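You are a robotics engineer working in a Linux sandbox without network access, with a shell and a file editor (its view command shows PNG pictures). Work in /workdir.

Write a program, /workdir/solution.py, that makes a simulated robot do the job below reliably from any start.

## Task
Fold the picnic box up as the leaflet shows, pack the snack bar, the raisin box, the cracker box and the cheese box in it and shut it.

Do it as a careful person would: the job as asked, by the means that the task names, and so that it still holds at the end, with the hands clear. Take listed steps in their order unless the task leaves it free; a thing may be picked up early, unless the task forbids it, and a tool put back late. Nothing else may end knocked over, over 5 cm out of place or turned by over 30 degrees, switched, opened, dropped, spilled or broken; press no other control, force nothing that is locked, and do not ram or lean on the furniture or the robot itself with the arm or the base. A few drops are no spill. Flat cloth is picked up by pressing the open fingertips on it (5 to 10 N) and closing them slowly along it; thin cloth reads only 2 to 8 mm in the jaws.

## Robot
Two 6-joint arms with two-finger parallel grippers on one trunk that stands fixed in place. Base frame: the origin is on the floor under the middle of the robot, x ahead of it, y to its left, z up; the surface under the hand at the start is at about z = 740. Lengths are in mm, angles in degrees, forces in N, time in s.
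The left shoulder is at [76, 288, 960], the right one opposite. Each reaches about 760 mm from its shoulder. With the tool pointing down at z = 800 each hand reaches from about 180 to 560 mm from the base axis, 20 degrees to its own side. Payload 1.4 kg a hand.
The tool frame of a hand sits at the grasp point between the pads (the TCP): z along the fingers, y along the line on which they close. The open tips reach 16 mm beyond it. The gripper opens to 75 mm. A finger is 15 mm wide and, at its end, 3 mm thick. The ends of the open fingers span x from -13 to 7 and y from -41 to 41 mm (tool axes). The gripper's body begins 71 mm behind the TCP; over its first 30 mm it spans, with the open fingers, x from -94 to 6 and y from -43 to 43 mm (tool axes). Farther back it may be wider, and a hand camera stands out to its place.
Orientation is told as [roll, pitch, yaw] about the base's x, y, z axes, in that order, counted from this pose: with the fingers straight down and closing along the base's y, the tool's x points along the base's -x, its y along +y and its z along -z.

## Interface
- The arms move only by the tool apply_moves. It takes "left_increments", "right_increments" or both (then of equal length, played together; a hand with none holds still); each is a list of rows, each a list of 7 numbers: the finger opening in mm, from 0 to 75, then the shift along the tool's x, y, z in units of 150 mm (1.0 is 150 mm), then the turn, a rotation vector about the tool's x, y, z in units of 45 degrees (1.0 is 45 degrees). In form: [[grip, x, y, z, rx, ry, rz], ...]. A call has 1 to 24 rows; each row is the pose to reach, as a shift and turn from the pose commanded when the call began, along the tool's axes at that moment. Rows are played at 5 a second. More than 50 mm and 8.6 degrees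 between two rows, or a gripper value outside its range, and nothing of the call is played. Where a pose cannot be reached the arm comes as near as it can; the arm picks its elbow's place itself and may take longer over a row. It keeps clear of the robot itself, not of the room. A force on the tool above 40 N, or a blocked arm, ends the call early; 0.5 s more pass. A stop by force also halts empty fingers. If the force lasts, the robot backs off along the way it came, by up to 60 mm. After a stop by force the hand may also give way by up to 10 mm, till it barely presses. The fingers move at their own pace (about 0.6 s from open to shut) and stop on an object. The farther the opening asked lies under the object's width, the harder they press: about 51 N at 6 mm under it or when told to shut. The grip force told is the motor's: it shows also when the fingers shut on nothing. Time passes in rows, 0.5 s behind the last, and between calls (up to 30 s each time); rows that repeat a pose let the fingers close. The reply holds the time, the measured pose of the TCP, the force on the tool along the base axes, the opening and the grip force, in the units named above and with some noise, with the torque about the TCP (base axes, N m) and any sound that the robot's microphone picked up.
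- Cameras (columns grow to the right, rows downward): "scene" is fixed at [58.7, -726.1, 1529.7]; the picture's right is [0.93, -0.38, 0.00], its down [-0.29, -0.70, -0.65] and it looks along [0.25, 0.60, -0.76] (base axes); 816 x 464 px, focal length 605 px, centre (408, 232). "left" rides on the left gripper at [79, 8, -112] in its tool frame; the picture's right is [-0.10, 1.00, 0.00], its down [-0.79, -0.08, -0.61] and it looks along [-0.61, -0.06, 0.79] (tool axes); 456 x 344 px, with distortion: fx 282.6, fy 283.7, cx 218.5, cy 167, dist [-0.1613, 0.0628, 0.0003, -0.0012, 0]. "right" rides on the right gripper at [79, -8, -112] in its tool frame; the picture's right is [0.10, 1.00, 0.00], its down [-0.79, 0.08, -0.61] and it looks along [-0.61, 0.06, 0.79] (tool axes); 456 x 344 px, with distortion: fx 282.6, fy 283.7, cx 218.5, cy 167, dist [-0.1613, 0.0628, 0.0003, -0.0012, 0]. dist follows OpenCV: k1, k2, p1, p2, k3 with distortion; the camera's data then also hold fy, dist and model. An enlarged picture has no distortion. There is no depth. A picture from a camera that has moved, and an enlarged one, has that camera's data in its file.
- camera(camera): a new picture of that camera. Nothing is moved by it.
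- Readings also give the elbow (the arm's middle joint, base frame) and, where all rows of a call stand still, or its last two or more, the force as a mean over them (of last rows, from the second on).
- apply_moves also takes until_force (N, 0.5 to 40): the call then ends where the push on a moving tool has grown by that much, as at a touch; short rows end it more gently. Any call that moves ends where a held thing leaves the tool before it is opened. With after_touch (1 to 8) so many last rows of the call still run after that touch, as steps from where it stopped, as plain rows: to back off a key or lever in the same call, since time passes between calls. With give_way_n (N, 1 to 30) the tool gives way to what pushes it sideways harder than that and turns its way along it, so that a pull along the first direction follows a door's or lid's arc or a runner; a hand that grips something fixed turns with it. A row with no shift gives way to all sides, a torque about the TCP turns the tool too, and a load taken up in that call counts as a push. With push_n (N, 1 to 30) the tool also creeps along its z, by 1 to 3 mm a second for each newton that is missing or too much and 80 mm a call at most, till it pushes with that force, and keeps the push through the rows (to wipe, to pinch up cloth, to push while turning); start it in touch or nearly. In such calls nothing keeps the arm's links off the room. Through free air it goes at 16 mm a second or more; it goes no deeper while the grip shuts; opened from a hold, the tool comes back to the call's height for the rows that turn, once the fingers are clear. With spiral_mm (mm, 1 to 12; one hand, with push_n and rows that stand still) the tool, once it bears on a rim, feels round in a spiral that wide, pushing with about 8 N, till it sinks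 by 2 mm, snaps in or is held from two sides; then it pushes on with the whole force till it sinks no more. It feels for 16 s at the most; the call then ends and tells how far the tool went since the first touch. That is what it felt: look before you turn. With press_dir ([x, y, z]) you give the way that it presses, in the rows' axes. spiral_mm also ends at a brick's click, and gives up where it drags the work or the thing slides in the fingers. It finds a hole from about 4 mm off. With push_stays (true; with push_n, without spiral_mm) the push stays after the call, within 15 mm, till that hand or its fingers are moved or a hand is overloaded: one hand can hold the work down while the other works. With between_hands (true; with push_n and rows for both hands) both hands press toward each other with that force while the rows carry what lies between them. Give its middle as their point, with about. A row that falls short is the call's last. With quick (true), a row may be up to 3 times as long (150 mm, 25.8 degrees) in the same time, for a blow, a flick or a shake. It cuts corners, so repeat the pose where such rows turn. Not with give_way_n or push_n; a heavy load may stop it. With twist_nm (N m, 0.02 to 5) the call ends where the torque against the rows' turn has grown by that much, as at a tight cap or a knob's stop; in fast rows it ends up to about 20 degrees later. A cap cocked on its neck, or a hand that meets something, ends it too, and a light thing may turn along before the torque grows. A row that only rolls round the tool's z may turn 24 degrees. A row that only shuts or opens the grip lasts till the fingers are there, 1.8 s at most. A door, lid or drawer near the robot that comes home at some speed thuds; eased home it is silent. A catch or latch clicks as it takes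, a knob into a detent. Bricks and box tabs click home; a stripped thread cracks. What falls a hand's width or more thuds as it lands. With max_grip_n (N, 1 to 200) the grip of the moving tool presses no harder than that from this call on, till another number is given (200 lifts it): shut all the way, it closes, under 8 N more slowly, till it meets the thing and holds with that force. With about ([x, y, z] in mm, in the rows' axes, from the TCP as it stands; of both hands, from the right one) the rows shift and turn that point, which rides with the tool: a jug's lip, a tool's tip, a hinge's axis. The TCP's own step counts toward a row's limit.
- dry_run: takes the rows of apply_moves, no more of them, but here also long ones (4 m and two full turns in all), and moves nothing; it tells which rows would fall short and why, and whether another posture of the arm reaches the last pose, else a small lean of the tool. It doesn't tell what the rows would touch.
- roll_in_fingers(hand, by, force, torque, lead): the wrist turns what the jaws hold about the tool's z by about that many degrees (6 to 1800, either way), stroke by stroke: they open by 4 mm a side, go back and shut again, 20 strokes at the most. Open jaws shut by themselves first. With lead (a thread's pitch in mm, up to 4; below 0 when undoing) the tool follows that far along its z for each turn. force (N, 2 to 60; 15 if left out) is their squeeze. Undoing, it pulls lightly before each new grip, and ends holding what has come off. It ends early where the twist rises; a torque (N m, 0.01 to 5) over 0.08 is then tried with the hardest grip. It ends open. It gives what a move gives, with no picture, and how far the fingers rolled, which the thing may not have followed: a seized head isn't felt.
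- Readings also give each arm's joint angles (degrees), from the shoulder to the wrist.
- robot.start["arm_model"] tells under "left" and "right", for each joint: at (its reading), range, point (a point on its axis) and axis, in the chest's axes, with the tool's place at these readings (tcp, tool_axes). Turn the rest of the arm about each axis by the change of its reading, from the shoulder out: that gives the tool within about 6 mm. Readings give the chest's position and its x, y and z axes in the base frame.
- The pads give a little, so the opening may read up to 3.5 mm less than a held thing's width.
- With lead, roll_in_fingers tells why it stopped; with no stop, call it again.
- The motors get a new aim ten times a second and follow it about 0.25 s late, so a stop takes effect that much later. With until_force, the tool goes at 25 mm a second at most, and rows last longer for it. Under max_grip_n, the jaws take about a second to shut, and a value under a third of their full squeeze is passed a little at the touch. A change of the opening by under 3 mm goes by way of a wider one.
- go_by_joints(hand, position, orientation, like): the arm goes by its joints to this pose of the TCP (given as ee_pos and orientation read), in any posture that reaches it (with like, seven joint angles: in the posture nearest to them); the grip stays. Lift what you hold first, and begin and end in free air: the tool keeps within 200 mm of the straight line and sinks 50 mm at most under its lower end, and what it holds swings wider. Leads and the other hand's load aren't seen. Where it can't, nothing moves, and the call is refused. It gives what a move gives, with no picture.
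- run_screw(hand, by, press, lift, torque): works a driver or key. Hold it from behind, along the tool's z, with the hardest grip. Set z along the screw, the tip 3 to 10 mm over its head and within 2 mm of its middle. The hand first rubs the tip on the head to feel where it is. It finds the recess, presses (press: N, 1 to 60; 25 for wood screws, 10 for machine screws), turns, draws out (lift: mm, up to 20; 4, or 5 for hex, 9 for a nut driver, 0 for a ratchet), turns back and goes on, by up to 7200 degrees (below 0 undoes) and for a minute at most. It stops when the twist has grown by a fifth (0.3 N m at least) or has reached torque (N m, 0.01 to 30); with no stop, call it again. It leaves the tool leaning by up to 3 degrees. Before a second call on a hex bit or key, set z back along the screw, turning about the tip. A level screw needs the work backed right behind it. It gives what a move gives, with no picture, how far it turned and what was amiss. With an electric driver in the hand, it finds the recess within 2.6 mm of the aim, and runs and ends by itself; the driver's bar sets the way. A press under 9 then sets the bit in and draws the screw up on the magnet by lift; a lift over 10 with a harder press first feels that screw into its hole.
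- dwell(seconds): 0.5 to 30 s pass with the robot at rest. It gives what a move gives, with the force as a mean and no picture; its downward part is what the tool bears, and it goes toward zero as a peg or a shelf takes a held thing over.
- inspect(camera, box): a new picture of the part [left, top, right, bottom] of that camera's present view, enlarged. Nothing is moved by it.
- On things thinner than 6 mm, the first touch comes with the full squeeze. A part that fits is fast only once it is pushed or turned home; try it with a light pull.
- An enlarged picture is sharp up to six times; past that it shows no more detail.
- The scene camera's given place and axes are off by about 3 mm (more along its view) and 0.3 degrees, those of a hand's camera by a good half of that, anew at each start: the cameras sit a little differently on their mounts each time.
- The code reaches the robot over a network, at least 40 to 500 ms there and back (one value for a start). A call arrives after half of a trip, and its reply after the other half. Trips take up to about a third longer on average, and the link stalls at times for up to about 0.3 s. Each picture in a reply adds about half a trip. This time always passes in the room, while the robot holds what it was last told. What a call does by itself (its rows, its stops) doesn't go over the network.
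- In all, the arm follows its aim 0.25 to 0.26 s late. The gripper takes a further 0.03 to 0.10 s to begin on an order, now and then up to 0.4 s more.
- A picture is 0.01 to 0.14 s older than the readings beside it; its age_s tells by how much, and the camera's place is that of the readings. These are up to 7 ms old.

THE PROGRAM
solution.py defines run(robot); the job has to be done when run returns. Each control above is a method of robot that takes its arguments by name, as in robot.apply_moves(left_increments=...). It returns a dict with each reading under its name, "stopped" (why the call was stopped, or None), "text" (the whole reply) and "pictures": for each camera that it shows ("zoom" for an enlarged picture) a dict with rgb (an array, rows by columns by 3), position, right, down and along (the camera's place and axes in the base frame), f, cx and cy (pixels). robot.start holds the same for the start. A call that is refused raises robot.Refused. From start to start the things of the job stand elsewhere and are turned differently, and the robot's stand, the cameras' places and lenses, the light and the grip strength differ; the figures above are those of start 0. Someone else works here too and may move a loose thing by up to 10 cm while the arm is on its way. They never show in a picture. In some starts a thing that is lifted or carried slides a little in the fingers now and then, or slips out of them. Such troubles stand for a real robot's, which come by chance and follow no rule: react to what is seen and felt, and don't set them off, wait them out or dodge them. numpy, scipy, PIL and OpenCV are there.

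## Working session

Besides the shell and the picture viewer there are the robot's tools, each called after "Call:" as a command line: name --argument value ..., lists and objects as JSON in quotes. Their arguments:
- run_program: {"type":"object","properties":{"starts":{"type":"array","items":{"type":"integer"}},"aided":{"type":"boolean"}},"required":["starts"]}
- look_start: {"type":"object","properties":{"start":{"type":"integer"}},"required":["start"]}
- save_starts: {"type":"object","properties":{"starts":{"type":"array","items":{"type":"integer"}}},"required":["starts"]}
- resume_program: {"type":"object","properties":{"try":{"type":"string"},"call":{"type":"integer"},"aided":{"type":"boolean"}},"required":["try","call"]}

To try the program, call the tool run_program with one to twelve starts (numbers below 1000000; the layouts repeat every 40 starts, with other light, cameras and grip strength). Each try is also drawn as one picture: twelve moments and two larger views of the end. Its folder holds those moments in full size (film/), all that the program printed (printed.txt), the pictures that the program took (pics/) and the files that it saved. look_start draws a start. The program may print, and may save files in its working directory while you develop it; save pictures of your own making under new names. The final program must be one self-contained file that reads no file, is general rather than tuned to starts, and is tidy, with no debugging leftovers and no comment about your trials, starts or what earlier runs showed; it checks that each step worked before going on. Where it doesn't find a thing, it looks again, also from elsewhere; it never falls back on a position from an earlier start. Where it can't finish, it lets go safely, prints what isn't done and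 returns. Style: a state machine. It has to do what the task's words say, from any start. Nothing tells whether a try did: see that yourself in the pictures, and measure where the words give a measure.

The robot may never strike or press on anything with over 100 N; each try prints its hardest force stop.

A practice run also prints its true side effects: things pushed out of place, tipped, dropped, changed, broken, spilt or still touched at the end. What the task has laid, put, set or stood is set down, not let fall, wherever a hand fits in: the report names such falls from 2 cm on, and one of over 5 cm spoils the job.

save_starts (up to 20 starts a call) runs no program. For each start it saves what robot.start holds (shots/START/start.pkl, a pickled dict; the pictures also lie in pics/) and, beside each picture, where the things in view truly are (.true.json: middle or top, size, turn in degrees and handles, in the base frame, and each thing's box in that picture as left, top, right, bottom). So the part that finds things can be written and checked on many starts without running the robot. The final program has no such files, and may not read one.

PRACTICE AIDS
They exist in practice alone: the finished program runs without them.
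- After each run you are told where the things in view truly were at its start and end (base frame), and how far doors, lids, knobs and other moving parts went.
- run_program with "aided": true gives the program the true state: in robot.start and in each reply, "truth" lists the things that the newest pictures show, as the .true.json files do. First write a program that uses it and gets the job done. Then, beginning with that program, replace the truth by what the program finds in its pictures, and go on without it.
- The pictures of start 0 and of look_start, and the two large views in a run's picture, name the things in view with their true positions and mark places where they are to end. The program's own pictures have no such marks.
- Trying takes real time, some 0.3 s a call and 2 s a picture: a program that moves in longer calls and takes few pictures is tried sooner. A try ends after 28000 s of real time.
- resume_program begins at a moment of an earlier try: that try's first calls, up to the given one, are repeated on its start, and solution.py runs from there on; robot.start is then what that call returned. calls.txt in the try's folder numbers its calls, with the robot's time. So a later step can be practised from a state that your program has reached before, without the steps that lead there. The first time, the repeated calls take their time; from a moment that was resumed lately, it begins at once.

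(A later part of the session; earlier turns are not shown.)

```bash
cd /workdir && cat src/skills.py
```

```text
Rim = namedtuple("Rim", "hand v rest")


def tool_axes(box, side, out, front=0.0, camera=180.0):
    """Tool axes for a hand whose wrist leans outward and toward the box's front by these angles.

    The camera lies toward the front at 180 degrees and outward at 90."""
    up = box.way(-np.tan(np.radians(front)), side * np.tan(np.radians(out)), 1)
    return axes(-up, box.way(cos(camera), side * sin(camera), 0))


def tip_at(point, R, grip=0.0, finger=None):
    """The pose that puts the fingers' end at a point; with a direction for finger, the end of the finger on that side."""
    across = 0.0 if finger is None else np.sign(R[:, 1] @ finger) * grip / 2
    return Pose(point - R @ vec(-1.5, across, 16), R, grip)


def tip_of(pose):
    return pose.p + pose.R @ vec(-1.5, 0, 16)


def shifted(pose, shift):
    return pose._replace(p=pose.p + shift)


def drawn_back(pose, distance):
    return shifted(pose, -distance * pose.R[:, 2])


def pushing(pose, force=np.zeros(3)):
    return pose._replace(push=force)


def bulge(R, normal, height):
    """How far the shut fingers stand out beyond their tip along a normal, up to this height above the tip."""
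    corners = np.array([(x, y, 0) for x in (5.5, -5.5) for y in (-3, 3)]) @ R.T
    edges = np.array([(x, y, -1) for x in (0, -1) for y in (-0.15, 0.15)]) @ R.T
    return (np.vstack([corners, corners + edges * height / edges[:, 2:]]) @ normal).max()


def wall_and_ear(hand, end):
    """The names of the back wall (end 1) or the front wall (end -1), and of its ear on this hand's side."""
    wall = "back" if end > 0 else "front"
    return wall, "%s %s ear" % (hand.name, wall)


def ear_axes(box, side, end, angle, fold):
    """For an ear of the back wall (end 1) or front wall (end -1): the ways up its hinge, out to its end, and of its folding."""
    radial, normal = box.way(end * cos(angle), 0, sin(angle)), box.way(-end * sin(angle), 0, cos(angle))
    outward = box.way(0, side, 0)
    return radial, cos(fold) * outward + sin(fold) * normal, cos(fold) * normal - sin(fold) * outward


def square(turn):
    return 90 * round(turn / 90)


def blend(x, table):
    """The row of a table for this value of its first column."""
    table = np.array(table, float)
    return [np.interp(x, table[:, 0], column) for column in table.T[1:]]


class Looking(Rig):
    """Finds the box and the snacks."""

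    def view_pose(self, hand, x, y, out, front, camera, distance):
        """A pose from which the hand's camera looks at a point of the table."""
        R = tool_axes(Box(0, 0, 0), hand.side, out, front, camera)
        eye = vec(x, y, TABLE) - distance * R @ vec(-0.37, 0, 0.93)
        return Pose(eye - R @ hand.eye, R, 75.0)

    def lookout(self, hand):
        """A pose from which the hand's camera sees its side of the box."""
        poses = [self.view_pose(hand, self.box.x + u, self.box.y + hand.side * v, 15, front, 100, 300)
                 for u, v, front in ((-30, 110, 0), (-50, 130, 8), (-50, 150, 18), (-20, 200, 0))]
        return max(poses, key=lambda pose: min(45, *self.room(hand, self.reach(hand, pose, 999), 75)[1:3] - (0, 10)))

    def measure(self, views, *folds):
        """Bring the box's pose and these folds up to date from pictures; an ear that is folded in shows no outline to be fitted."""
        box = search_folds(views, fit_box(views, self.box)[0], folds) if folds else self.box
        box, count = fit_box(views, box, [name for name in folds if box.folds[name] != EAR_IN])
        self.note("measure", count, folds, views=views, box=box)
        require(count >= 20 and misfit(views, box) < 0.15, "the box is not as it should be")
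        self.box = box

    def glance(self, hand, *folds):
        """Look at the box from one side, while the other hand holds it."""
        self.travel({hand: self.lookout(hand)})
        self.measure([self.look(hand)], *folds)

    def locate(self, *folds, guesses=(), views=()):
        """Look for the box from both sides. Guesses are other angles that its folds may have."""
        self.travel({hand: self.lookout(hand) for hand in self.hands})
        views = [self.look(hand) for hand in self.hands] + list(views)
        boxes = [self.box] + [self.box.folded(dict(zip(folds, angles))) for angles in guesses]
        boxes = [search_folds(views, search_box(views, box, 130, 36), folds) for box in boxes]
        self.box = max(boxes, key=lambda box: sum(agreement(view, box) for view in views))
        self.measure(views, *folds)

    def learn_errors(self):
        """Look at the flat blank from several postures, and learn the errors of both arms and all cameras from it."""
        scene = self.look(None, False)
        sightings = [(None, None, scene, place_camera(scene, self.box, vec(15, 15, 15, 2, 2, 2)))]
        for view in ((0, 90, 12, 0, 90, 330), (-60, 130, 20, 25, 110, 275), (10, 160, 5, 0, 140, 290),
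                     (110, 130, 20, 0, 180, 260), (70, 110, 42, 0, 180, 295), (150, 120, 15, 30, 170, 280)):
            goals = {}
            for hand in self.hands:
                for away in (0, 40, -40, 80, -80, 120, 160, 200, 240):
                    pose = self.view_pose(hand, self.box.x + view[0] + away, self.box.y + hand.side * view[1], *view[2:])
                    q = self.reach(hand, pose, 8)
                    if q is not None and (self.room(hand, q, 75)[[0, 2, 5]] > (75, 50, 28)).all():
                        goals[hand] = pose
                        break
            if goals:
                self.travel(goals)
                self.wait(0.5)
            for hand in goals:
                seen = self.look(hand, False)
                sightings.append((hand, hand.reading_of(seen), seen, place_camera(seen, self.box, vec(15, 15, 15, 5, 5, 5))))
        sightings = [(*sighting[:3], *sighting[3]) for sighting in sightings if sighting[3]]
        require(len(sightings) >= 8, "the blank is not seen well enough")
        self.box, self.scene_error, errors = calibrate(sightings, self.hands, self.box)
        good = Counter(sighting[0] for sighting, error in zip(sightings, errors) if error < 5)
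        self.note("calibrated", len(sightings), errors)
        require(all(good[hand] >= 4 for hand in self.hands), "the pictures of the blank disagree")

    def find_snacks(self):
        """Look over both sides of the table, from more and more places, till the place of every snack is known."""
        views = []
        for k, view in enumerate(((490, 250, 5, 8, 90, 470), (490, 440, -12, 8, 90, 450), (600, 200, 0, 10, 180, 400),
                                  (330, 330, 0, -12, 180, 380), (480, 120, 25, 10, 90, 470))):
            missing = [name for name in SNACKS if name not in self.snacks]
            if not missing:
                return
            self.travel({hand: self.view_pose(hand, view[0], hand.side * view[1], *view[2:]) for hand in self.hands})
            views += [self.look(hand) for hand in self.hands + [None] * (k == 2)]
            if k:
                found = {name: find_snack(views, name, self.box) for name in missing}
                self.note("scan", k, found=found, views=views)
                self.snacks.update({name: snack for name, snack in found.items() if snack})
        for name in SNACKS:
            require(name in self.snacks, "the %s is not to be seen" % name)


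class Carrying(Looking):
    """Picks the snacks up and sets them down."""

    carried = None

    def ease(self, hand, pose):
        """The least of the margins that the arm has in this pose, in mm or degrees; below zero it won't do."""
        q = self.reach(hand, pose, 2)
        if q is None:
            return -99
        balls, room = hand.balls(q, pose.grip), self.room(hand, q, pose.grip)
        body, fingers = balls[6:33], balls[33:]
        return min((body[:, 2] - body[:, 3]).min() - TABLE - 12, card_gaps(body, self.box).min() - 10, card_gaps(fingers, self.box).min() + 12,
                   room[2] - 42, room[4] - 1, np.minimum(q - hand.arm.lo, hand.arm.hi - q).min() - 2, room[5] / 5)

    def choose_grasp(self, snack, goals, turns, leans, shares):
        """How well a snack can be taken to one of these goals, and the hand, the grasp and the goal that suit best."""
        hand = self.hands[int(snack.y < 0)]
        grasps = [(abs(turn - square(turn)) / 4 + snack.width(turn) / 15 + leans.index(lean) / 2 + 12 * abs(share),
                   turn, lean, share * snack.width(turn + 90)) for turn in turns for lean in leans for share in shares if snack.width(turn) < 58]
        best = (-60, hand, None, None)
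        del self.snacks[snack.name]
        for cost, turn, lean, near in sorted(grasps):
            if 20 - cost <= best[0]:
                break
            take = min(12, self.ease(hand, snack.grasp(turn, lean, near, 32))) - cost
            for rank, goal in enumerate(goals):
                if take + 8 - rank / 10 <= best[0]:
                    break
                score = take + min(8, self.ease(hand, goal.grasp(square(turn), lean, near, 10))) - rank / 10
                if score > best[0]:
                    best = (score, hand, (turn, lean, near), goal)
        self.snacks[snack.name] = snack
        return best

    def pick(self, hand, snack, grasp):
        """Take a last close look at a snack and lift it."""
        name, self.worker = snack.name, hand
        require(grasp, "the %s is out of reach" % name)
        pose = snack.grasp(*grasp[:2], max(0.0, grasp[2]), 75)
        self.travel({hand: shifted(drawn_back(pose, 26 + 0.45 * snack.width(grasp[0] + 90)), 26 * EZ)})
        self.true_up(hand)
        del self.snacks[name]
        view = self.look(hand)
        seen = find_snack([view], name, self.box, snack)
        self.note("close", found={name: seen}, views=[view])
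        require(seen, "the %s is gone" % name)
        seen.yaw = snack.yaw + (seen.yaw - snack.yaw + 90) % 180 - 90
        if np.hypot(seen.x - snack.x, seen.y - snack.y) > 18 or abs(seen.yaw - snack.yaw) > 20 or seen.size[2] != snack.size[2]:
            self.snacks[name] = seen
            raise Trouble("the %s is not where it was" % name)
        pose = seen.grasp(*grasp, 32)
        self.move({hand: [shifted(drawn_back(pose, 36), 16 * EZ), drawn_back(pose, 20), pose]}, 11)
        self.set_grip(hand, 0, max_grip_n=6 if name == "snack bar" else 14)
        held = seen.put(seen.x, seen.y, seen.yaw + grasp[0] - square(grasp[0]), seen.level)
        self.carried, hand.load = (held, grasp), np.c_[(held.balls()[:, :3] - pose.p) @ pose.R, held.balls()[:, 3]]
        self.move({hand: [shifted(pose._replace(grip=0), 26 * EZ)]}, 13)
        self.note("picked", name, grasp, self.opening(hand))
        require(-4.5 < self.opening(hand) - seen.width(grasp[0]) < 4, "the %s is not well in the fingers" % name)

    def place(self, hand, goal, height):
        """Come over the goal at this height, and set the carried snack down on it."""
        turn, lean, near = self.carried[1]
        pose = goal.grasp(square(turn), lean, near, 12)
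        shut = pose._replace(grip=0)
        self.travel({hand: shifted(shut, height * EZ)})
        self.true_up(hand)
        self.move({hand: [shifted(shut, z * EZ) for z in (10, 4, -1)]}, 14)
        self.note("placed", self.opening(hand))
        require(self.opening(hand) > 12, "the %s has slipped from the fingers" % goal.name)
        self.set_grip(hand, pose.grip, max_grip_n=200)
        self.carried, hand.load, self.snacks[goal.name] = None, hand.load[:0], goal
        self.move({hand: [shifted(pose, (height + 30) * EZ)]}, 16)

    def put_back(self, hand):
        """Set the carried snack down where it was taken, if it is still in the fingers."""
        with suppress(Trouble):
            if self.opening(hand) > 12:
                self.move({hand: [shifted(hand.pose(), 30 * EZ)]}, 15)
                self.place(hand, self.carried[0], 26)
        self.carried, hand.load = None, hand.load[:0]

    def park(self, snack):
        """Move a snack to the side of the table, and turn it so that it can be packed from there."""
        side = np.sign(snack.y)
        spots = [snack.put(x, side * 460, side * yaw + flip) for x in (500, 385, 440, 570, 320) for yaw in (15, -15, 45, -40) for flip in (0, 180)]
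        others = [other.balls() for other in self.snacks.values() if other is not snack]
        spots = [spot for spot in spots if all(gap(spot.balls(), balls) > 40 for balls in others)]
        turns = [turn + skew for turn in (0, 90, 180, 270) for skew in (0, 20, -20)]
        score, hand, grasp, goal = self.choose_grasp(snack, spots, turns, (20, 35, 0, 47, -15, -28), (0, 0.25, -0.25))
        self.note("park", snack.name, score, grasp, goal and vec(goal.x, goal.y, goal.yaw))
        self.pick(hand, snack, grasp)
        self.place(hand, goal, 26)
        goal.parked = True

    def stow(self, snack, u, v, turn, lean):
        """Set a snack down in the box at this place and turn, with the wrist leaning by so much."""
        def slot(yaw):
            return snack.put(*self.box.at(u, v, 0)[:2], yaw, TABLE + BOARD)

        slots = [slot(self.box.yaw + turn + flip) for flip in (0, 180)]
        score, hand, grasp, goal = self.choose_grasp(snack, slots, (0, 180, 20, -20, 160, 200), (lean,), (0.15 * (turn == 0),))
        self.note("pack", snack.name, score, grasp)
        if score < 0 and not snack.parked:
            self.park(snack)
            return
        watcher, yaw = self.other(hand), self.box.yaw
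        self.travel({watcher: self.view_pose(watcher, self.box.x - 20, self.box.y + watcher.side * 130, 30, 0, 100, 330)})
        self.pick(hand, snack, grasp)
        self.measure([self.look(watcher)])
        goal = slot(goal.yaw + self.box.yaw - yaw)
        self.place(hand, goal, 80)
        goal.packed = True


class Folding(Carrying):
    """Holds, moves and folds the box."""

    rim = None

    # ---- holding and sliding

    def hold_pose(self, hand, place, z, box=None):
        """The fingertips over the card; a place is u, v, the opening, and the wrist's lean outward and to the front."""
        u, v, grip, out, front = place
        box = box or self.box
        R = tool_axes(box, hand.side, out, front, 90)
        return tip_at(box.at(u, hand.side * v, BOARD + z + abs(R[2, 1]) * grip / 2), R, grip)

    def fits(self, hand, pose, box=None):
        """Whether the arm can take this pose, with its wrist clear of the box."""
        q = self.reach(hand, pose)
        return q is not None and self.room(hand, q, pose.grip)[2] > 50 and card_gaps(hand.balls(q)[6:20], box or self.box).min() > 22

    def hold(self, hand, place, beside, force=25.0):
        """Press the box to the table with the fingertips, while the other hand goes to a pose beside it."""
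        while place[4] > -10 and not self.fits(hand, self.hold_pose(hand, place, 0)):
            place = (*place[:4], place[4] - 5)
        self.travel({hand: self.hold_pose(hand, place, 14), self.other(hand): beside})
        self.true_up(hand)
< truncated lines 288-510 >
...16, 108))
        normal = self.box.way(0, -hand.side * sin(angle), cos(angle))
        point = self.box.at(-22, hand.side * (108.2 + radius * cos(angle)), BOARD / 2 + radius * sin(angle)) - (4.5 + clear) * normal
        pose = tip_at(point, tool_axes(self.box, hand.side, *blend(angle, ((20, 50, 0), (70, 45, 14)))))
        return pushing(pose, (not clear) * np.clip(angle / 10 - 1, 0, 2) * normal)

    def scoop_side(self, hand):
        """Lift the box by its front wall, get the fingers under the flat side wall, and crease that wall upward."""
        holder = self.other(hand)
        angle, lift = (84, 30) if hand.side < 0 else (88, 24)
        self.take_rim(holder, shifted(self.rise_pose(hand, 4, 155), 25 * EZ))
        self.measure([self.look(hand)])
        self.move({hand: [self.rise_pose(hand, 4, 150)], holder: [self.rim_pose(holder, angle, lift=lift)]}, 8)
        self.move({hand: [self.rise_pose(hand, 4.5, 120), self.rise_pose(hand, 12, 120)]}, 10)
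        self.move({hand: [self.rise_pose(hand, a, 120) for a in (13, 14, 15)],
                   holder: [self.rim_pose(holder, angle, lift=6), self.rim_pose(holder, angle), self.rim_pose(holder, angle, down=10)]}, 6)
        self.note("under")
        self.follow_rim()
        self.move({hand: [self.rise_pose(hand, 16)], holder: [self.rim_pose(holder, angle, down=10)]})
        self.move({hand: [self.rise_pose(hand, a) for a in range(18, 91, 6)]})
        self.note("upright")
        self.move({hand: [self.rise_pose(hand, a) for a in (75, 60, 45)] + [self.rise_pose(hand, 42, 145, 15)]})
        self.box.folds[hand.name + " outer"] = 43
        self.follow_rim()

    def nudge_back_wall(self, hand):
        """Tip the back wall forward by the lid's wing: while it leans back, its ear is too high for a side wall to roll over."""
        path = []
        for angle in (70, 80, 90, 102, 85, 74):
            point, face = self.box.folded({"back": angle}).on("lid", 205, hand.side * 125, -8)
            up, outward, inside = face[:, 0], hand.side * face[:, 1], face[:, 2]
            path.append(tip_at(point, axes(-cos(25) * outward - sin(25) * up - 0.15 * inside, -up)))
        self.take_rim(self.other(hand), drawn_back(path[0], 55))
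        self.move({hand: path[:4]}, 14)
        self.note("nudged")
        self.move({hand: path[4:] + [drawn_back(path[-1], 55)]}, 14)
        self.box.folds["back"] = 86

    def roll_pose(self, hand, angle):
        """One finger on the inner wall, which is rolled over by this angle, the other outside the outer wall.

        It first presses close to the wall's top, so that the outer crease takes most of the fold and later drives the tabs in."""
        radius, top, lean, force = blend(angle, ((0, 42, 0, 45, 2.5), (30, 34, 27, 45, 4), (60, 24, 54, 45, 6), (90, 16, 82, 42, 9), (112, 16, 98, 36, 10),
                                                 (126, 31, 98, 22, 6), (140, 45, 98, 8, 3), (155, 52, 95, 2, 1), (166, 52, 82, 0, 0), (180, 52, 72, 0, 0)))
        way, normal = vec(-sin(angle), cos(angle)), vec(-cos(angle), -sin(angle))
        inner = vec(108.2 - 6.9 * sin(top), 64.6 + 6.9 * cos(top)) + radius * way - np.interp(angle, (0, 90), (4.5, 1.5)) * normal
        grip = (110.5 - inner[0]) / cos(lean) if angle >= 105 else np.interp(angle, (5, 40, 105), (0, 55, 33))
        pose = tip_at(self.box.at(-22, hand.side * inner[0], inner[1]), tool_axes(self.box, hand.side, lean, 17), grip, self.box.way(0, -hand.side, 0))
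        return pushing(pose, force * self.box.way(0, hand.side * normal[0], normal[1]))

    def cradle_pose(self, hand, angle, clear=0.0):
        """One finger under the outer wall, which stands at this angle, the other over the inner wall, which is already bent over."""
        normal = self.box.way(0, -hand.side * sin(angle), cos(angle))
        point = self.box.at(-22, hand.side * (108.2 + 45 * cos(angle)), BOARD / 2 + 45 * sin(angle)) - (3 + clear) * normal
        return tip_at(point, tool_axes(self.box, hand.side, np.interp(angle, (50, 90), (60, 45)), 17), 75, -normal)

    def roll_wall(self, hand):
        """Push a creased side wall upright, and roll its inner part over the ears."""
        holder, (outer, top, inner) = self.other(hand), (self.box.folds[hand.name + name] for name in (" outer", " top", " inner"))
        bent = top + inner > 50
        behind = self.cradle_pose if bent else self.rise_pose
        self.take_rim(holder, drawn_back(behind(hand, outer, clear=14), 40))
        self.move({hand: [behind(hand, outer, clear=14)] + [behind(hand, a) for a in np.linspace(outer, 90, 9)]})
        self.follow_rim()
        self.box.folds["front"] = 88
        self.move({hand: [behind(hand, 90)], holder: [self.rim_pose(holder, 88, down=12)]})
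        self.note("upright")
        self.move({hand: [self.roll_pose(hand, a) for a in range(102 if bent else 6, 115, 6)]})
        self.wait(2)
        self.note("held")
        self.move({hand: [self.roll_pose(hand, a) for a in range(120, 157, 6)]})
        self.tab(hand)

    def seat_tabs(self, hand):
        """Squeeze the rolled wall shut, and ease the grip so that its tabs sink into their slots; gives the wall's place across the box."""
        home, self.clicks = self.roll_pose(hand, 180)._replace(grip=0), 0
        self.move({hand: [pushing(self.roll_pose(hand, a), 3 * EZ)._replace(grip=0) for a in (162, 171, 180)] + [shifted(home, 3 * EZ)] * 4})
        middle = self.box.local(self.felt_tip(hand))[1]
        home = tip_at(self.box.at(-22, middle, 15), rot(self.box.way(hand.side, 0, 0), 1.5) @ self.felt_pose(hand).R)
        self.note("squeezed", middle)
        for opening in (8.5, 7.3, 9.2):
            self.tab(hand)
            eased = [pushing(shifted(home, (3 - 8 * share) * EZ), self.box.way(0, 1.5 * hand.side, -share * (78 - 8 * opening)))._replace(grip=opening)
                     for share in np.linspace(0, 1, 10)]
            self.move({hand: eased + [eased[-1]] * 3 + [eased[4], eased[1]]})
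            self.tab(hand)
            if not self.clicks:
                self.move({hand: [home._replace(grip=13), shifted(home, 4 * EZ)._replace(grip=13)] + [shifted(home, 3 * EZ)] * 4})
            if self.clicks:
                break
        self.move({hand: [home._replace(grip=18), shifted(home, 66 * EZ)._replace(grip=18)]}, 16, 8)
        require(self.clicks, "the tabs do not click")
        return middle

    def press_top(self, hand, middle):
        """Press on the top of a rolled wall, so that its tabs go all the way home."""
        top = tip_at(self.box.at(-17, middle - 3 * hand.side, 67), tool_axes(self.box, hand.side, 0, 17), 4)
        self.take_rim(self.other(hand), shifted(top, 12 * EZ))
        self.true_up(hand)
        self.move({hand: [top, pushing(top, self.box.way(0, -hand.side, -24))]}, 5)
        self.tab(hand)
        self.move({hand: [top, shifted(top, 30 * EZ)]}, 14)

    # ---- the lid

    def tuck_pose(self, hand, lid, tuck, grip=0.0, down=0.0):
        """The fingers astride the end of the tuck flap, with the lid and the flap at these angles."""
        point, R = self.box.folded({"lid": lid, "tuck": tuck}).on("tuck", 293, hand.side * 62)
        radial, outward = R[:, 0], hand.side * R[:, 1]
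        return pushing(tip_at(point, axes(-cos(55) * radial - sin(55) * outward, outward), grip), -down * EZ)

    def take_tuck(self, hand, beside):
        """Hold the open lid by its tuck flap, while the other hand goes to a pose beside it."""
        astride = self.tuck_pose(hand, self.box.folds["lid"], self.box.folds["tuck"], 64)
        self.travel({hand: drawn_back(astride, 50), self.other(hand): beside})
        self.move({hand: [astride]}, 14)
        self.set_grip(hand, 0)
        self.note("tuck held", self.opening(hand))
        require(self.holds(hand), "the tuck flap is not in the fingers")
        self.box.folds.update({"lid": 0, "tuck": 0})
        self.move({hand: [self.tuck_pose(hand, 0, 0, down=6)]})

    def leave_tuck(self, hand, tuck):
        self.box.folds["tuck"] = tuck
        self.move({hand: [self.tuck_pose(hand, 0, tuck)]})
        self.set_grip(hand, 40)
        self.move({hand: [drawn_back(self.tuck_pose(hand, 0, tuck, 40), 55)]})

    def wing_pose(self, hand, angle, clear=0.0):
        """One finger on the outside of a wing that is folded by this angle, the other behind the lid."""
        hinge, R = self.box.on("lid", 211, hand.side * 96.5)
        up, outward, inside = R[:, 0], hand.side * R[:, 1], R[:, 2]
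        normal = cos(angle) * inside - sin(angle) * outward
        point = hinge + 42 * (cos(angle) * outward + sin(angle) * inside) - (1.5 + 3 * max(cos(angle), 0) + 2 * sin(angle) + clear) * normal
        grip = (point - hinge) @ inside + np.interp(angle, (90, 125), (6, 1.5)) if angle > 90 else 48
        pose = tip_at(point, axes(-cos(25) * outward - sin(25) * up, -up), grip, inside)
        return pushing(pose, np.interp(angle, (0, 20, 100, 140), (0, 3, 3, 0)) * normal)

    def fold_wing(self, hand):
        """Sweep a wing in and squeeze it against the lid, so that it stays in."""
        self.take_tuck(self.other(hand), drawn_back(self.wing_pose(hand, 0, 22), 45))
        self.move({hand: [self.wing_pose(hand, 0, 22)]})
        self.move({hand: [self.wing_pose(hand, a) for a in range(0, 161, 8)]})
        self.wait(3)
        self.note("creased")
        last = pushing(self.wing_pose(hand, 80))
        self.move({hand: [self.wing_pose(hand, a) for a in (140, 120, 100)] + [last, drawn_back(last, 45)]})
        self.box.folds[hand.name + " wing"] = 90
        self.leave_tuck(self.other(hand), 0)

    def face_pose(self, hand, panel, radius, lid=0.0, tuck=0.0, force=0.0, clear=0.0, drag=0.0):
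        """The shut fingers on the outside of a panel at this distance from its crease, with lid and tuck flap at these angles."""
        hinge, way = PANELS[panel][1:3]
        point, face = self.box.folded({"lid": lid, "tuck": tuck}).on(panel, *(hinge + radius * way)[:2], 0)
        lean = {"back": (45, -14), "front": (30, 41), "tuck": blend(lid + tuck, ((50, 36, 12), (110, 31, 15), (170, 26, 28)))}[panel]
        R = tool_axes(self.box, hand.side, *lean, 90)
        corners = np.array([(x, y, 0) for x in (5.5, -5.5) for y in (-2.5, 2.5)]) @ R.T
        pose = tip_at(point - corners[(corners @ face[:, 2]).argmax()] - clear * face[:, 2], R)
        return pushing(pose, force * face[:, 2] + drag * face[:, 0])

    def crease_lid(self, hand):
        """Push the lid down by its tuck flap, so that it stays half shut."""
        def on_tuck(*args):
            return self.face_pose(hand, "tuck", *args)

        self.travel({hand: on_tuck(18, 0, 51, 0, 25)})
        self.move({hand: [on_tuck(18, 0, 51), on_tuck(18, 5, 58, 4)]}, 8)
        self.move({hand: [on_tuck(18, a, 58, np.interp(a, (10, 50), (4, 2)), 0, np.interp(a, (30, 60), (0, 1))) for a in (10, 20, 30, 40, 50, 56, 62)]}, 12)
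        self.wait(2)
        self.note("lowering")
        self.move({hand: [on_tuck(18, 50, 55), on_tuck(18, 38, 53), on_tuck(25, 32, 51, 0, 15)]}, 14)
        self.box.folds.update({"lid": 35, "tuck": 51})

    def corner_axes(self, hand, lid, slope):
        """Tool axes for open fingers whose line falls by this slope from the lid toward its tuck flap, and the way they point."""
        inward, outward = self.box.way(sin(lid + slope - 90), 0, -cos(lid + slope - 90)), self.box.way(0, hand.side, 0)
        return axes(cos(26) * inward - sin(26) * outward, outward), inward

    def corner_pose(self, hand, lid, tuck, radius, force=0.0, drag=0.0, clear=0.0):
        """One finger on the tuck flap at this distance from its crease, the other over the lid."""
        point, face = self.box.folded({"lid": lid, "tuck": tuck}).on("tuck", 259 + radius, 0, 0)
        R, inward = self.corner_axes(hand, lid, 53)
        return pushing(tip_at(point - (2.4 + clear) * inward, R, 46, self.box.way(-1, 0, 0)), force * face[:, 2] + drag * face[:, 0])

    def press_pose(self, hand, lid, slope, grip, force):
        """One finger on the lid, the other beyond its edge."""
        point, face = self.box.folded({"lid": lid}).on("lid", 224, 0, 0)
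        R, inward = self.corner_axes(hand, lid, slope)
        return pushing(tip_at(point - 2.4 * inward, R, grip, self.box.way(1, 0, 0)), force * face[:, 2])

    def shift_box(self, u):
        self.box.x, self.box.y = self.box.at(u, 0, 0)[:2]

    def back_up(self, hand, stop):
        """Set one hand behind the box as a stop, and feel with the other where the front wall is."""
        self.travel({stop: self.face_pose(stop, "back", 46, clear=25), hand: self.face_pose(hand, "front", 52, clear=14)})
        self.box.folds["back"] = 90
        self.move({stop: [self.face_pose(stop, "back", 46), self.face_pose(stop, "back", 46, force=2)],
                   hand: [self.face_pose(hand, "front", 52, clear=5), self.face_pose(hand, "front", 52, force=4)]}, 5)
        self.note("felt")
        self.shift_box((self.felt_tip(hand) - tip_of(hand.pose())) @ self.box.way(1, 0, 0))

    def tuck_in(self, hand, stop):
        """Lead the tuck flap in behind the front wall while the lid comes down, and press the lid shut."""
        backed, extra = self.box.local(self.felt_tip(stop))[0], np.zeros(3)
        way_up = [self.face_pose(hand, "front", 60, clear=22), tip_at(self.box.at(-108, 0, 195), self.face_pose(hand, "tuck", 0, 90, 60).R)]
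        self.move({hand: way_up + [self.corner_pose(hand, 35, 51, 40, clear=22)]}, 25)
        self.true_up(hand)
        course = ((0, 35, 51, 40, 0, 0), (1, 47, 60, 40, 1.5, 0), (2, 54, 75, 38, 3.5, -0.6), (3, 56, 92, 37, 5, 0), (4, 58, 104, 38, 5, 1.5),
                  (5, 60, 110, 39, 5, 2), (6, 65, 110, 39, 5, 2.5), (7, 71, 104, 38, 4, 2.5))
        for k in range(len(course)):
            path = [self.corner_pose(hand, *blend(k - part, course)) for part in (0.67, 0.33, 0)]
            self.move({hand: [pushing(pose, pose.push + extra) for pose in path],
                       stop: [pushing(stop.pose(), self.box.way(-max(1.5, pose.push @ self.box.way(1, 0, 0)), 0, 0)) for pose in path]}, 10)
            self.shift_box(self.box.local(self.felt_tip(stop))[0] - backed)
            off = self.box.local(self.felt_tip(hand)) - self.box.local(tip_of(self.corner_pose(hand, *course[k][1:])))
            extra = np.clip(extra - self.box.way(*(off * vec(0.3, 0.1, 0.3))), -4, 4)
            self.note("tuck", k, off, extra, self.box.x)
        self.move({hand: [self.press_pose(hand, *row) for row in ((72, 40, 54, 3), (76, 15, 60, 4), (82, 3, 60, 5))], stop: [pushing(stop.pose())] * 3}, 12)
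        self.note("free")
        self.move({hand: [self.press_pose(hand, 92, -3, 60, 12)]}, 6)
        self.wait(6)
        self.note("shut")
        last = self.press_pose(hand, 90, -3, 60, 0)
        self.move({hand: [shifted(last, z * EZ) for z in (0, 10, 110)], stop: [self.face_pose(stop, "back", 46, clear=clear) for clear in (0, 5, 30)]}, 12)
        self.box.folds.update({"lid": 90, "tuck": 90})
```

```bash
cd /workdir && sed -n 286,512p src/skills.py
```

```text
        self.travel({hand: self.hold_pose(hand, place, 14), self.other(hand): beside})
        self.true_up(hand)
        pose = self.hold_pose(hand, place, -1)
        self.move({hand: [pose, pushing(pose, -0.6 * force * EZ)]}, 4)
        self.move({hand: [pushing(pose, -np.clip(1.6 * force - self.force(hand)[2], 0, 1.4 * force) * EZ)]})

    def let_go(self, *hands):
        poses = {hand: pushing(hand.pose()) for hand in hands}
        self.move({hand: [pose, shifted(pose, 18 * EZ)] for hand, pose in poses.items()}, 9)

    def touch(self, hand, pose):
        """Set the fingers on the table, which is where they should be in this pose, and learn their true height from it."""
        self.move({hand: [shifted(pose, -2 * EZ), pushing(shifted(pose, -2 * EZ), -9 * EZ)]}, 4)
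        off = (self.force(hand)[2] - 9) / 2.5 - 2
        hand.errors[8] -= off
        hand.goal = shifted(hand.pose(), -off * EZ)
        self.note("touch", off)

    def slide(self, goal, places, near):
        """Slide the blank to a pose (x, y, yaw), with a fingertip of each hand pressed on one of these places (u, v, lean)."""
        def pose(hand, place, k, z):
            return self.hold_pose(hand, (*place[:2], 0, 10, place[2]), z, self.box.toward(goal, k))

        for slack in (1, 1, 1.3, 1.6, 2):
            if self.box.is_at(goal, near * slack):
                return
            chosen = {hand: next((p for p in places if all(self.fits(hand, pose(hand, p, k, 0), self.box.toward(goal, k)) for k in (0, 1))), None)
                      for hand in self.hands}
            require(all(chosen.values()), "the box is out of reach")
            self.travel({hand: pose(hand, p, 0, 14) for hand, p in chosen.items()})
            self.move({hand: [pose(hand, p, 0, -1), pushing(pose(hand, p, 0, -1), -10 * EZ)] for hand, p in chosen.items()}, 4)
            pull = {hand: pose(hand, p, 1, 0).p - pose(hand, p, 0, 0).p for hand, p in chosen.items()}
            push = {hand: 11 * way / (np.linalg.norm(way) + 5) - np.clip(20 - 0.7 * self.force(hand)[2], 3, 14) * EZ for hand, way in pull.items()}
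            self.move({hand: [pushing(pose(hand, p, k, -1), push[hand]) for k in np.linspace(0, 1, 5)] for hand, p in chosen.items()}, 7)
            self.note("slid")
            self.let_go(*self.hands)
            self.box = self.box.toward(goal, 1)
            self.locate()
        require(self.box.is_at(goal, 2 * near), "the box does not slide")

    def rim_pose(self, hand, angle, grip=0.0, lift=0.0, down=0.0):
        """The fingers astride the top of the front wall, with that wall at this angle."""
        radial, outward = self.box.way(-cos(angle), 0, sin(angle)), self.box.way(0, hand.side, 0)
        R = axes(-cos(28) * radial - sin(28) * outward, outward)
        return pushing(tip_at(self.box.at(-66.5, hand.side * 58, BOARD / 2 + lift) + 38 * radial, R, grip), -down * EZ)

    def take_rim(self, hand, beside):
        """Hold the box by its front wall, while the other hand goes to a pose beside it."""
        if self.rim and self.rim.hand is hand:
            self.travel({self.other(hand): beside})
            return
        self.leave_rim()
        rest = self.box.folds["front"]
        pose = self.rim_pose(hand, rest, 36)
        self.travel({hand: drawn_back(pose, 48), self.other(hand): beside})
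        self.true_up(hand)
        self.move({hand: [pose]}, 12)
        self.set_grip(hand, 0)
        require(self.holds(hand), "the front wall is not in the fingers")
        self.rim = Rim(hand, self.box.local(self.felt_tip(hand))[1], rest)
        self.box.folds["front"] = max(84, rest)
        self.move({hand: [self.rim_pose(hand, self.box.folds["front"], down=10)]})
        self.note("rim", self.opening(hand))

    def follow_rim(self):
        """Bring the box's pose up to date from the hand that holds its front wall."""
        hand = self.rim.hand
        require(self.holds(hand), "the front wall has slipped from the fingers")
        across, u = self.felt_pose(hand).R[:, 1], self.box.local(tip_of(self.rim_pose(hand, self.box.folds["front"])))[0]
        across = across * np.sign(across @ self.box.way(1, 0, 0))
        self.box.yaw = np.degrees(np.arctan2(across[1], across[0]))
        self.box.x, self.box.y = (self.felt_tip(hand) - self.box.way(u, self.rim.v, 0))[:2]
        self.note("follow", vec(self.box.x, self.box.y, self.box.yaw))

    def leave_rim(self):
        if self.rim:
            (hand, _, rest), self.rim = self.rim, None
            self.box.folds["front"] = rest
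            self.move({hand: [self.rim_pose(hand, rest)]})
            self.set_grip(hand, 30)
            self.move({hand: [drawn_back(self.rim_pose(hand, rest, 30), 48)]})

    def centre(self):
        """Carry the box by its front wall to where both hands can work on it, if it is not there."""
        if not self.box.is_at(WORKPLACE, 32):
            hand = self.hands[int(self.box.y < 0)]
            self.take_rim(hand, self.rest_pose(self.other(hand)))
            start, path = self.box, []
            for share, lift in ((0, 6), (0.5, 6), (1, 6), (1, 0)):
                self.box = start.toward(WORKPLACE, share)
                path.append(self.rim_pose(hand, self.rim.rest, lift=lift))
            self.move({hand: path}, 10, 3)
            self.leave_rim()
            self.locate("front")

    # ---- the back and front walls, which are turned by their ears

    def edge_pose(self, hand, end, lift, clear=0.0, z=0.0, push=0.0, down=0.0):
        """One finger pad beside the free edge of a back ear (end 1) or front ear (end -1) that is lifted by so much."""
        point = self.box.at(end * 91, hand.side * (105 + np.sqrt(62.2 ** 2 - lift ** 2) + clear), lift + z + 0.3)
        pose = tip_at(point, tool_axes(self.box, hand.side, 4), 66.0, self.box.way(0, hand.side, 0))
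        return pushing(pose, self.box.way(0, -hand.side * push, -lift / 62.2 * push - down))

    def ear_height(self, hand, end):
        """How high an ear's free edge is over the table."""
        return self.box.on(wall_and_ear(hand, end)[1], end * 105, hand.side * 167)[0][2] - TABLE - BOARD / 2

    def pry(self, hand, end, place):
        """Hold the blank down at a place, and lift an ear's edge by the friction of one finger pad till it stays off the table."""
        def at(*args):
            return self.edge_pose(hand, end, *args)

        ear = wall_and_ear(hand, end)[1]
        self.hold(self.other(hand), place, at(0, 18, 35 + self.ear_height(hand, end)))
        self.measure([self.look(hand)])
        for _ in range(4):
            if self.ear_height(hand, end) > 13:
                return
            self.move({hand: [at(0, 18, 30), at(0, 8, 7)]}, 10)
            self.true_up(hand)
            self.touch(hand, at(0, 8))
            self.move({hand: [at(0, 8, 0, 0, 4), at(0, 0, 0, 7, 5), at(0, 0, 0, 7, 5), at(0, 0, 0, 10, 14), at(0, 0, 0, 10, 14)]}, 3)
            self.note("pry in")
            self.move({hand: [at(0, 0, 0, 10, down) for down in (11, 8, 5, 2)] + [at(z, 0, 0, 10) for z in np.linspace(2.5, 48, 19)]})
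            self.note("pry top")
            self.move({hand: [at(48), at(48, 20), at(42, 28)]}, 9)
            self.box.folds[ear] = 18
            self.measure([self.look(hand)], ear)
        require(self.ear_height(hand, end) > 13, "the %s does not come off the table" % ear)

    def twist_pose(self, hand, end, angle, fold, lift=0.0, box=None):
        """The fingers on an ear of the back wall (end 1) or the front wall (end -1), with wall and ear at these angles."""
        box = box or self.box
        slant, radius, out = (28, 38, 39) if end > 0 else (35, 42, 35)
        radial, along, _ = ear_axes(box, hand.side, end, angle, fold)
        R = axes(-cos(slant) * along - sin(slant) * radial, -end * radial)
        return tip_at(box.at(end * 66.5, hand.side * 105, BOARD / 2 + lift) + radius * radial + out * along, R)

    def pinch_ear(self, hand, end):
        """Get one finger under an ear that stands off the table, and take the ear between the pads."""
        angle, fold = (self.box.folds[name] for name in wall_and_ear(hand, end))
        handy = np.interp(angle, (0, 40, 84), (55, 46, 5) if end > 0 else (42, 36, 1))
        self.twisted = (angle, handy if angle < FLAT else np.clip(handy, fold - 15, fold + 15), 0)
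        pose, edge = self.twist_pose(hand, end, *self.twisted), self.ear_height(hand, end)
        tip, low = self.box.local(tip_of(pose)), edge - min(19, 0.55 * edge)

        def lower_finger(out, z, grip):
            return tip_at(self.box.at(tip[0], tip[1] + hand.side * out, z), pose.R, grip, -EZ)

        if angle < FLAT:
            path = [lower_finger(62, low + 18, 70), lower_finger(56, low, 70), lower_finger(20, low - 1, 70),
                    lower_finger(10, low + 6, 45), lower_finger(3, tip[2] - 3, 16), pose._replace(grip=8)]
        else:
            path = [drawn_back(pose._replace(grip=60), distance) for distance in (60, 45, 0)]
        self.travel({hand: path[0]})
        self.move({hand: path[1:2]}, 8)
        self.true_up(hand)
        self.move({hand: path[2:]}, 8)
        self.set_grip(hand, 0)
        self.note("pinched", self.opening(hand))
        require(self.holds(hand), "the ear is not in the fingers")

    def twist(self, hand, end, stops, push=0.0):
        """Turn a wall by its ear through stops: the wall's angle, the ear's angle, the box's lift and, if it is to move, its pose."""
        path, last = [], np.r_[self.twisted, self.box.x, self.box.y, self.box.yaw]
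        for stop in stops:
            stop = np.r_[stop, last[len(stop):]]
            for row in np.linspace(last, stop, int(abs(stop[0] - last[0]) / 9) + 2)[1:]:
                box = self.box.toward(row[3:], 1)
                path.append(pushing(self.twist_pose(hand, end, *row[:3], box), push * box.way(-end * sin(row[0]), 0, cos(row[0]))))
            last = stop
        self.box, self.twisted = box.folded(dict(zip(wall_and_ear(hand, end), last))), last[:3]
        self.move({hand: path}, 12, 5)
        self.note("twist", last[0], self.opening(hand), self.reading[hand.name + "_wrist_torque"])
        require(self.holds(hand), "the ear has slipped from the fingers")

    def thumb_pose(self, hand, angle, clear=0.0, force=0.0):
        """The shut fingers on the outside of the back wall, which is folded far over."""
        radial, normal = self.box.way(cos(angle), 0, sin(angle)), self.box.way(sin(angle), 0, -cos(angle))
        point = self.box.at(66.5, hand.side * 50, BOARD / 2) + 50 * radial + (4 + clear) * normal
        return pushing(tip_at(point, tool_axes(self.box, hand.side, 25, 0, 90)), -force * unit(normal + EZ))

    def thumb_back_wall(self, hand, thumb):
        """While one hand holds the back wall far over by its ear, press the crease with the other, so that the wall stays up."""
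        self.travel({thumb: self.thumb_pose(thumb, 148, 22)})
        self.move({thumb: [self.thumb_pose(thumb, 148), self.thumb_pose(thumb, 152, 0, 10)]}, 7)
        self.move({thumb: [self.thumb_pose(thumb, 156, 0, 18)], hand: [self.twist_pose(hand, 1, 158, -42)]})
        self.wait(5)
        self.note("creased")
        self.move({thumb: [self.thumb_pose(thumb, 150), self.thumb_pose(thumb, 148, 30)], hand: [self.twist_pose(hand, 1, 148, -38)] * 2}, 10)
        self.travel({thumb: self.rest_pose(thumb)})

    def leave_ear(self, hand):
        clear = drawn_back(hand.pose()._replace(grip=30), 45)
        self.set_grip(hand, 30)
        self.move({hand: [clear, shifted(clear, 30 * EZ)]})

    # ---- the ears and the side walls

    def ear_pose(self, hand, end, angle, force=0.0, clear=0.0):
        """The shut fingers behind an ear of the upright back wall (end 1) or front wall (end -1), with that ear at this angle."""
        back = ((-25, 57, 20, 150), (15, 56, 24, 143), (46, 55, 28, 88), (62, 50, 26, 84), (150, 47, 28, 75))
        front = ((0, 25, 0, 145), (40, 25, 3, 180), (90, 25, 12, 180))
        R = tool_axes(self.box, hand.side, *blend(angle, back if end > 0 else front))
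        radial, along, normal = ear_axes(self.box, hand.side, end, self.box.folds[wall_and_ear(hand, end)[0]], angle)
        point = self.box.at(end * 66.5, hand.side * 105, BOARD / 2) + 36 * radial + 43 * along
        return pushing(tip_at(point - (bulge(R, normal, 13 if end > 0 and angle >= 0 else 19) + 1.5 + clear) * normal, R), force * normal)

    def fold_ear(self, hand, end):
        """Sweep an ear in, and far past the right angle, so that it stays in."""
        start, crease = (-26, 150) if end > 0 else (-8, 144)
        self.take_rim(self.other(hand), shifted(self.ear_pose(hand, end, start, 0, 10), self.box.way(0, hand.side * 50, 25)))
        self.move({hand: [self.ear_pose(hand, end, start, 0, clear) for clear in (10, 0)]}, 14)
        self.move({hand: [self.ear_pose(hand, end, a, np.clip(a / 8, 0, 3)) for a in range(start + 8, 105, 8)]})
        self.follow_rim()
        self.move({hand: [self.ear_pose(hand, end, a, 3) for a in np.linspace(112, crease, 6)]})
        self.wait(3)
        self.note("creased")
        self.box.folds[wall_and_ear(hand, end)[1]] = EAR_IN
        path = [self.ear_pose(hand, end, a) for a in (125, 105, 85, 70)]
        self.move({hand: path + [shifted(path[-1], self.box.way(0, hand.side * 45, 35))]})

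    def rise_pose(self, hand, angle, radius=None, clear=0.0):
        """The shut fingers under a side wall that stands at this angle."""
        radius = radius or np.interp(angle, (20, 50), (116, 108))
        normal = self.box.way(0, -hand.side * sin(angle), cos(angle))
        point = self.box.at(-22, hand.side * (108.2 + radius * cos(angle)), BOARD / 2 + radius * sin(angle)) - (4.5 + clear) * normal
```

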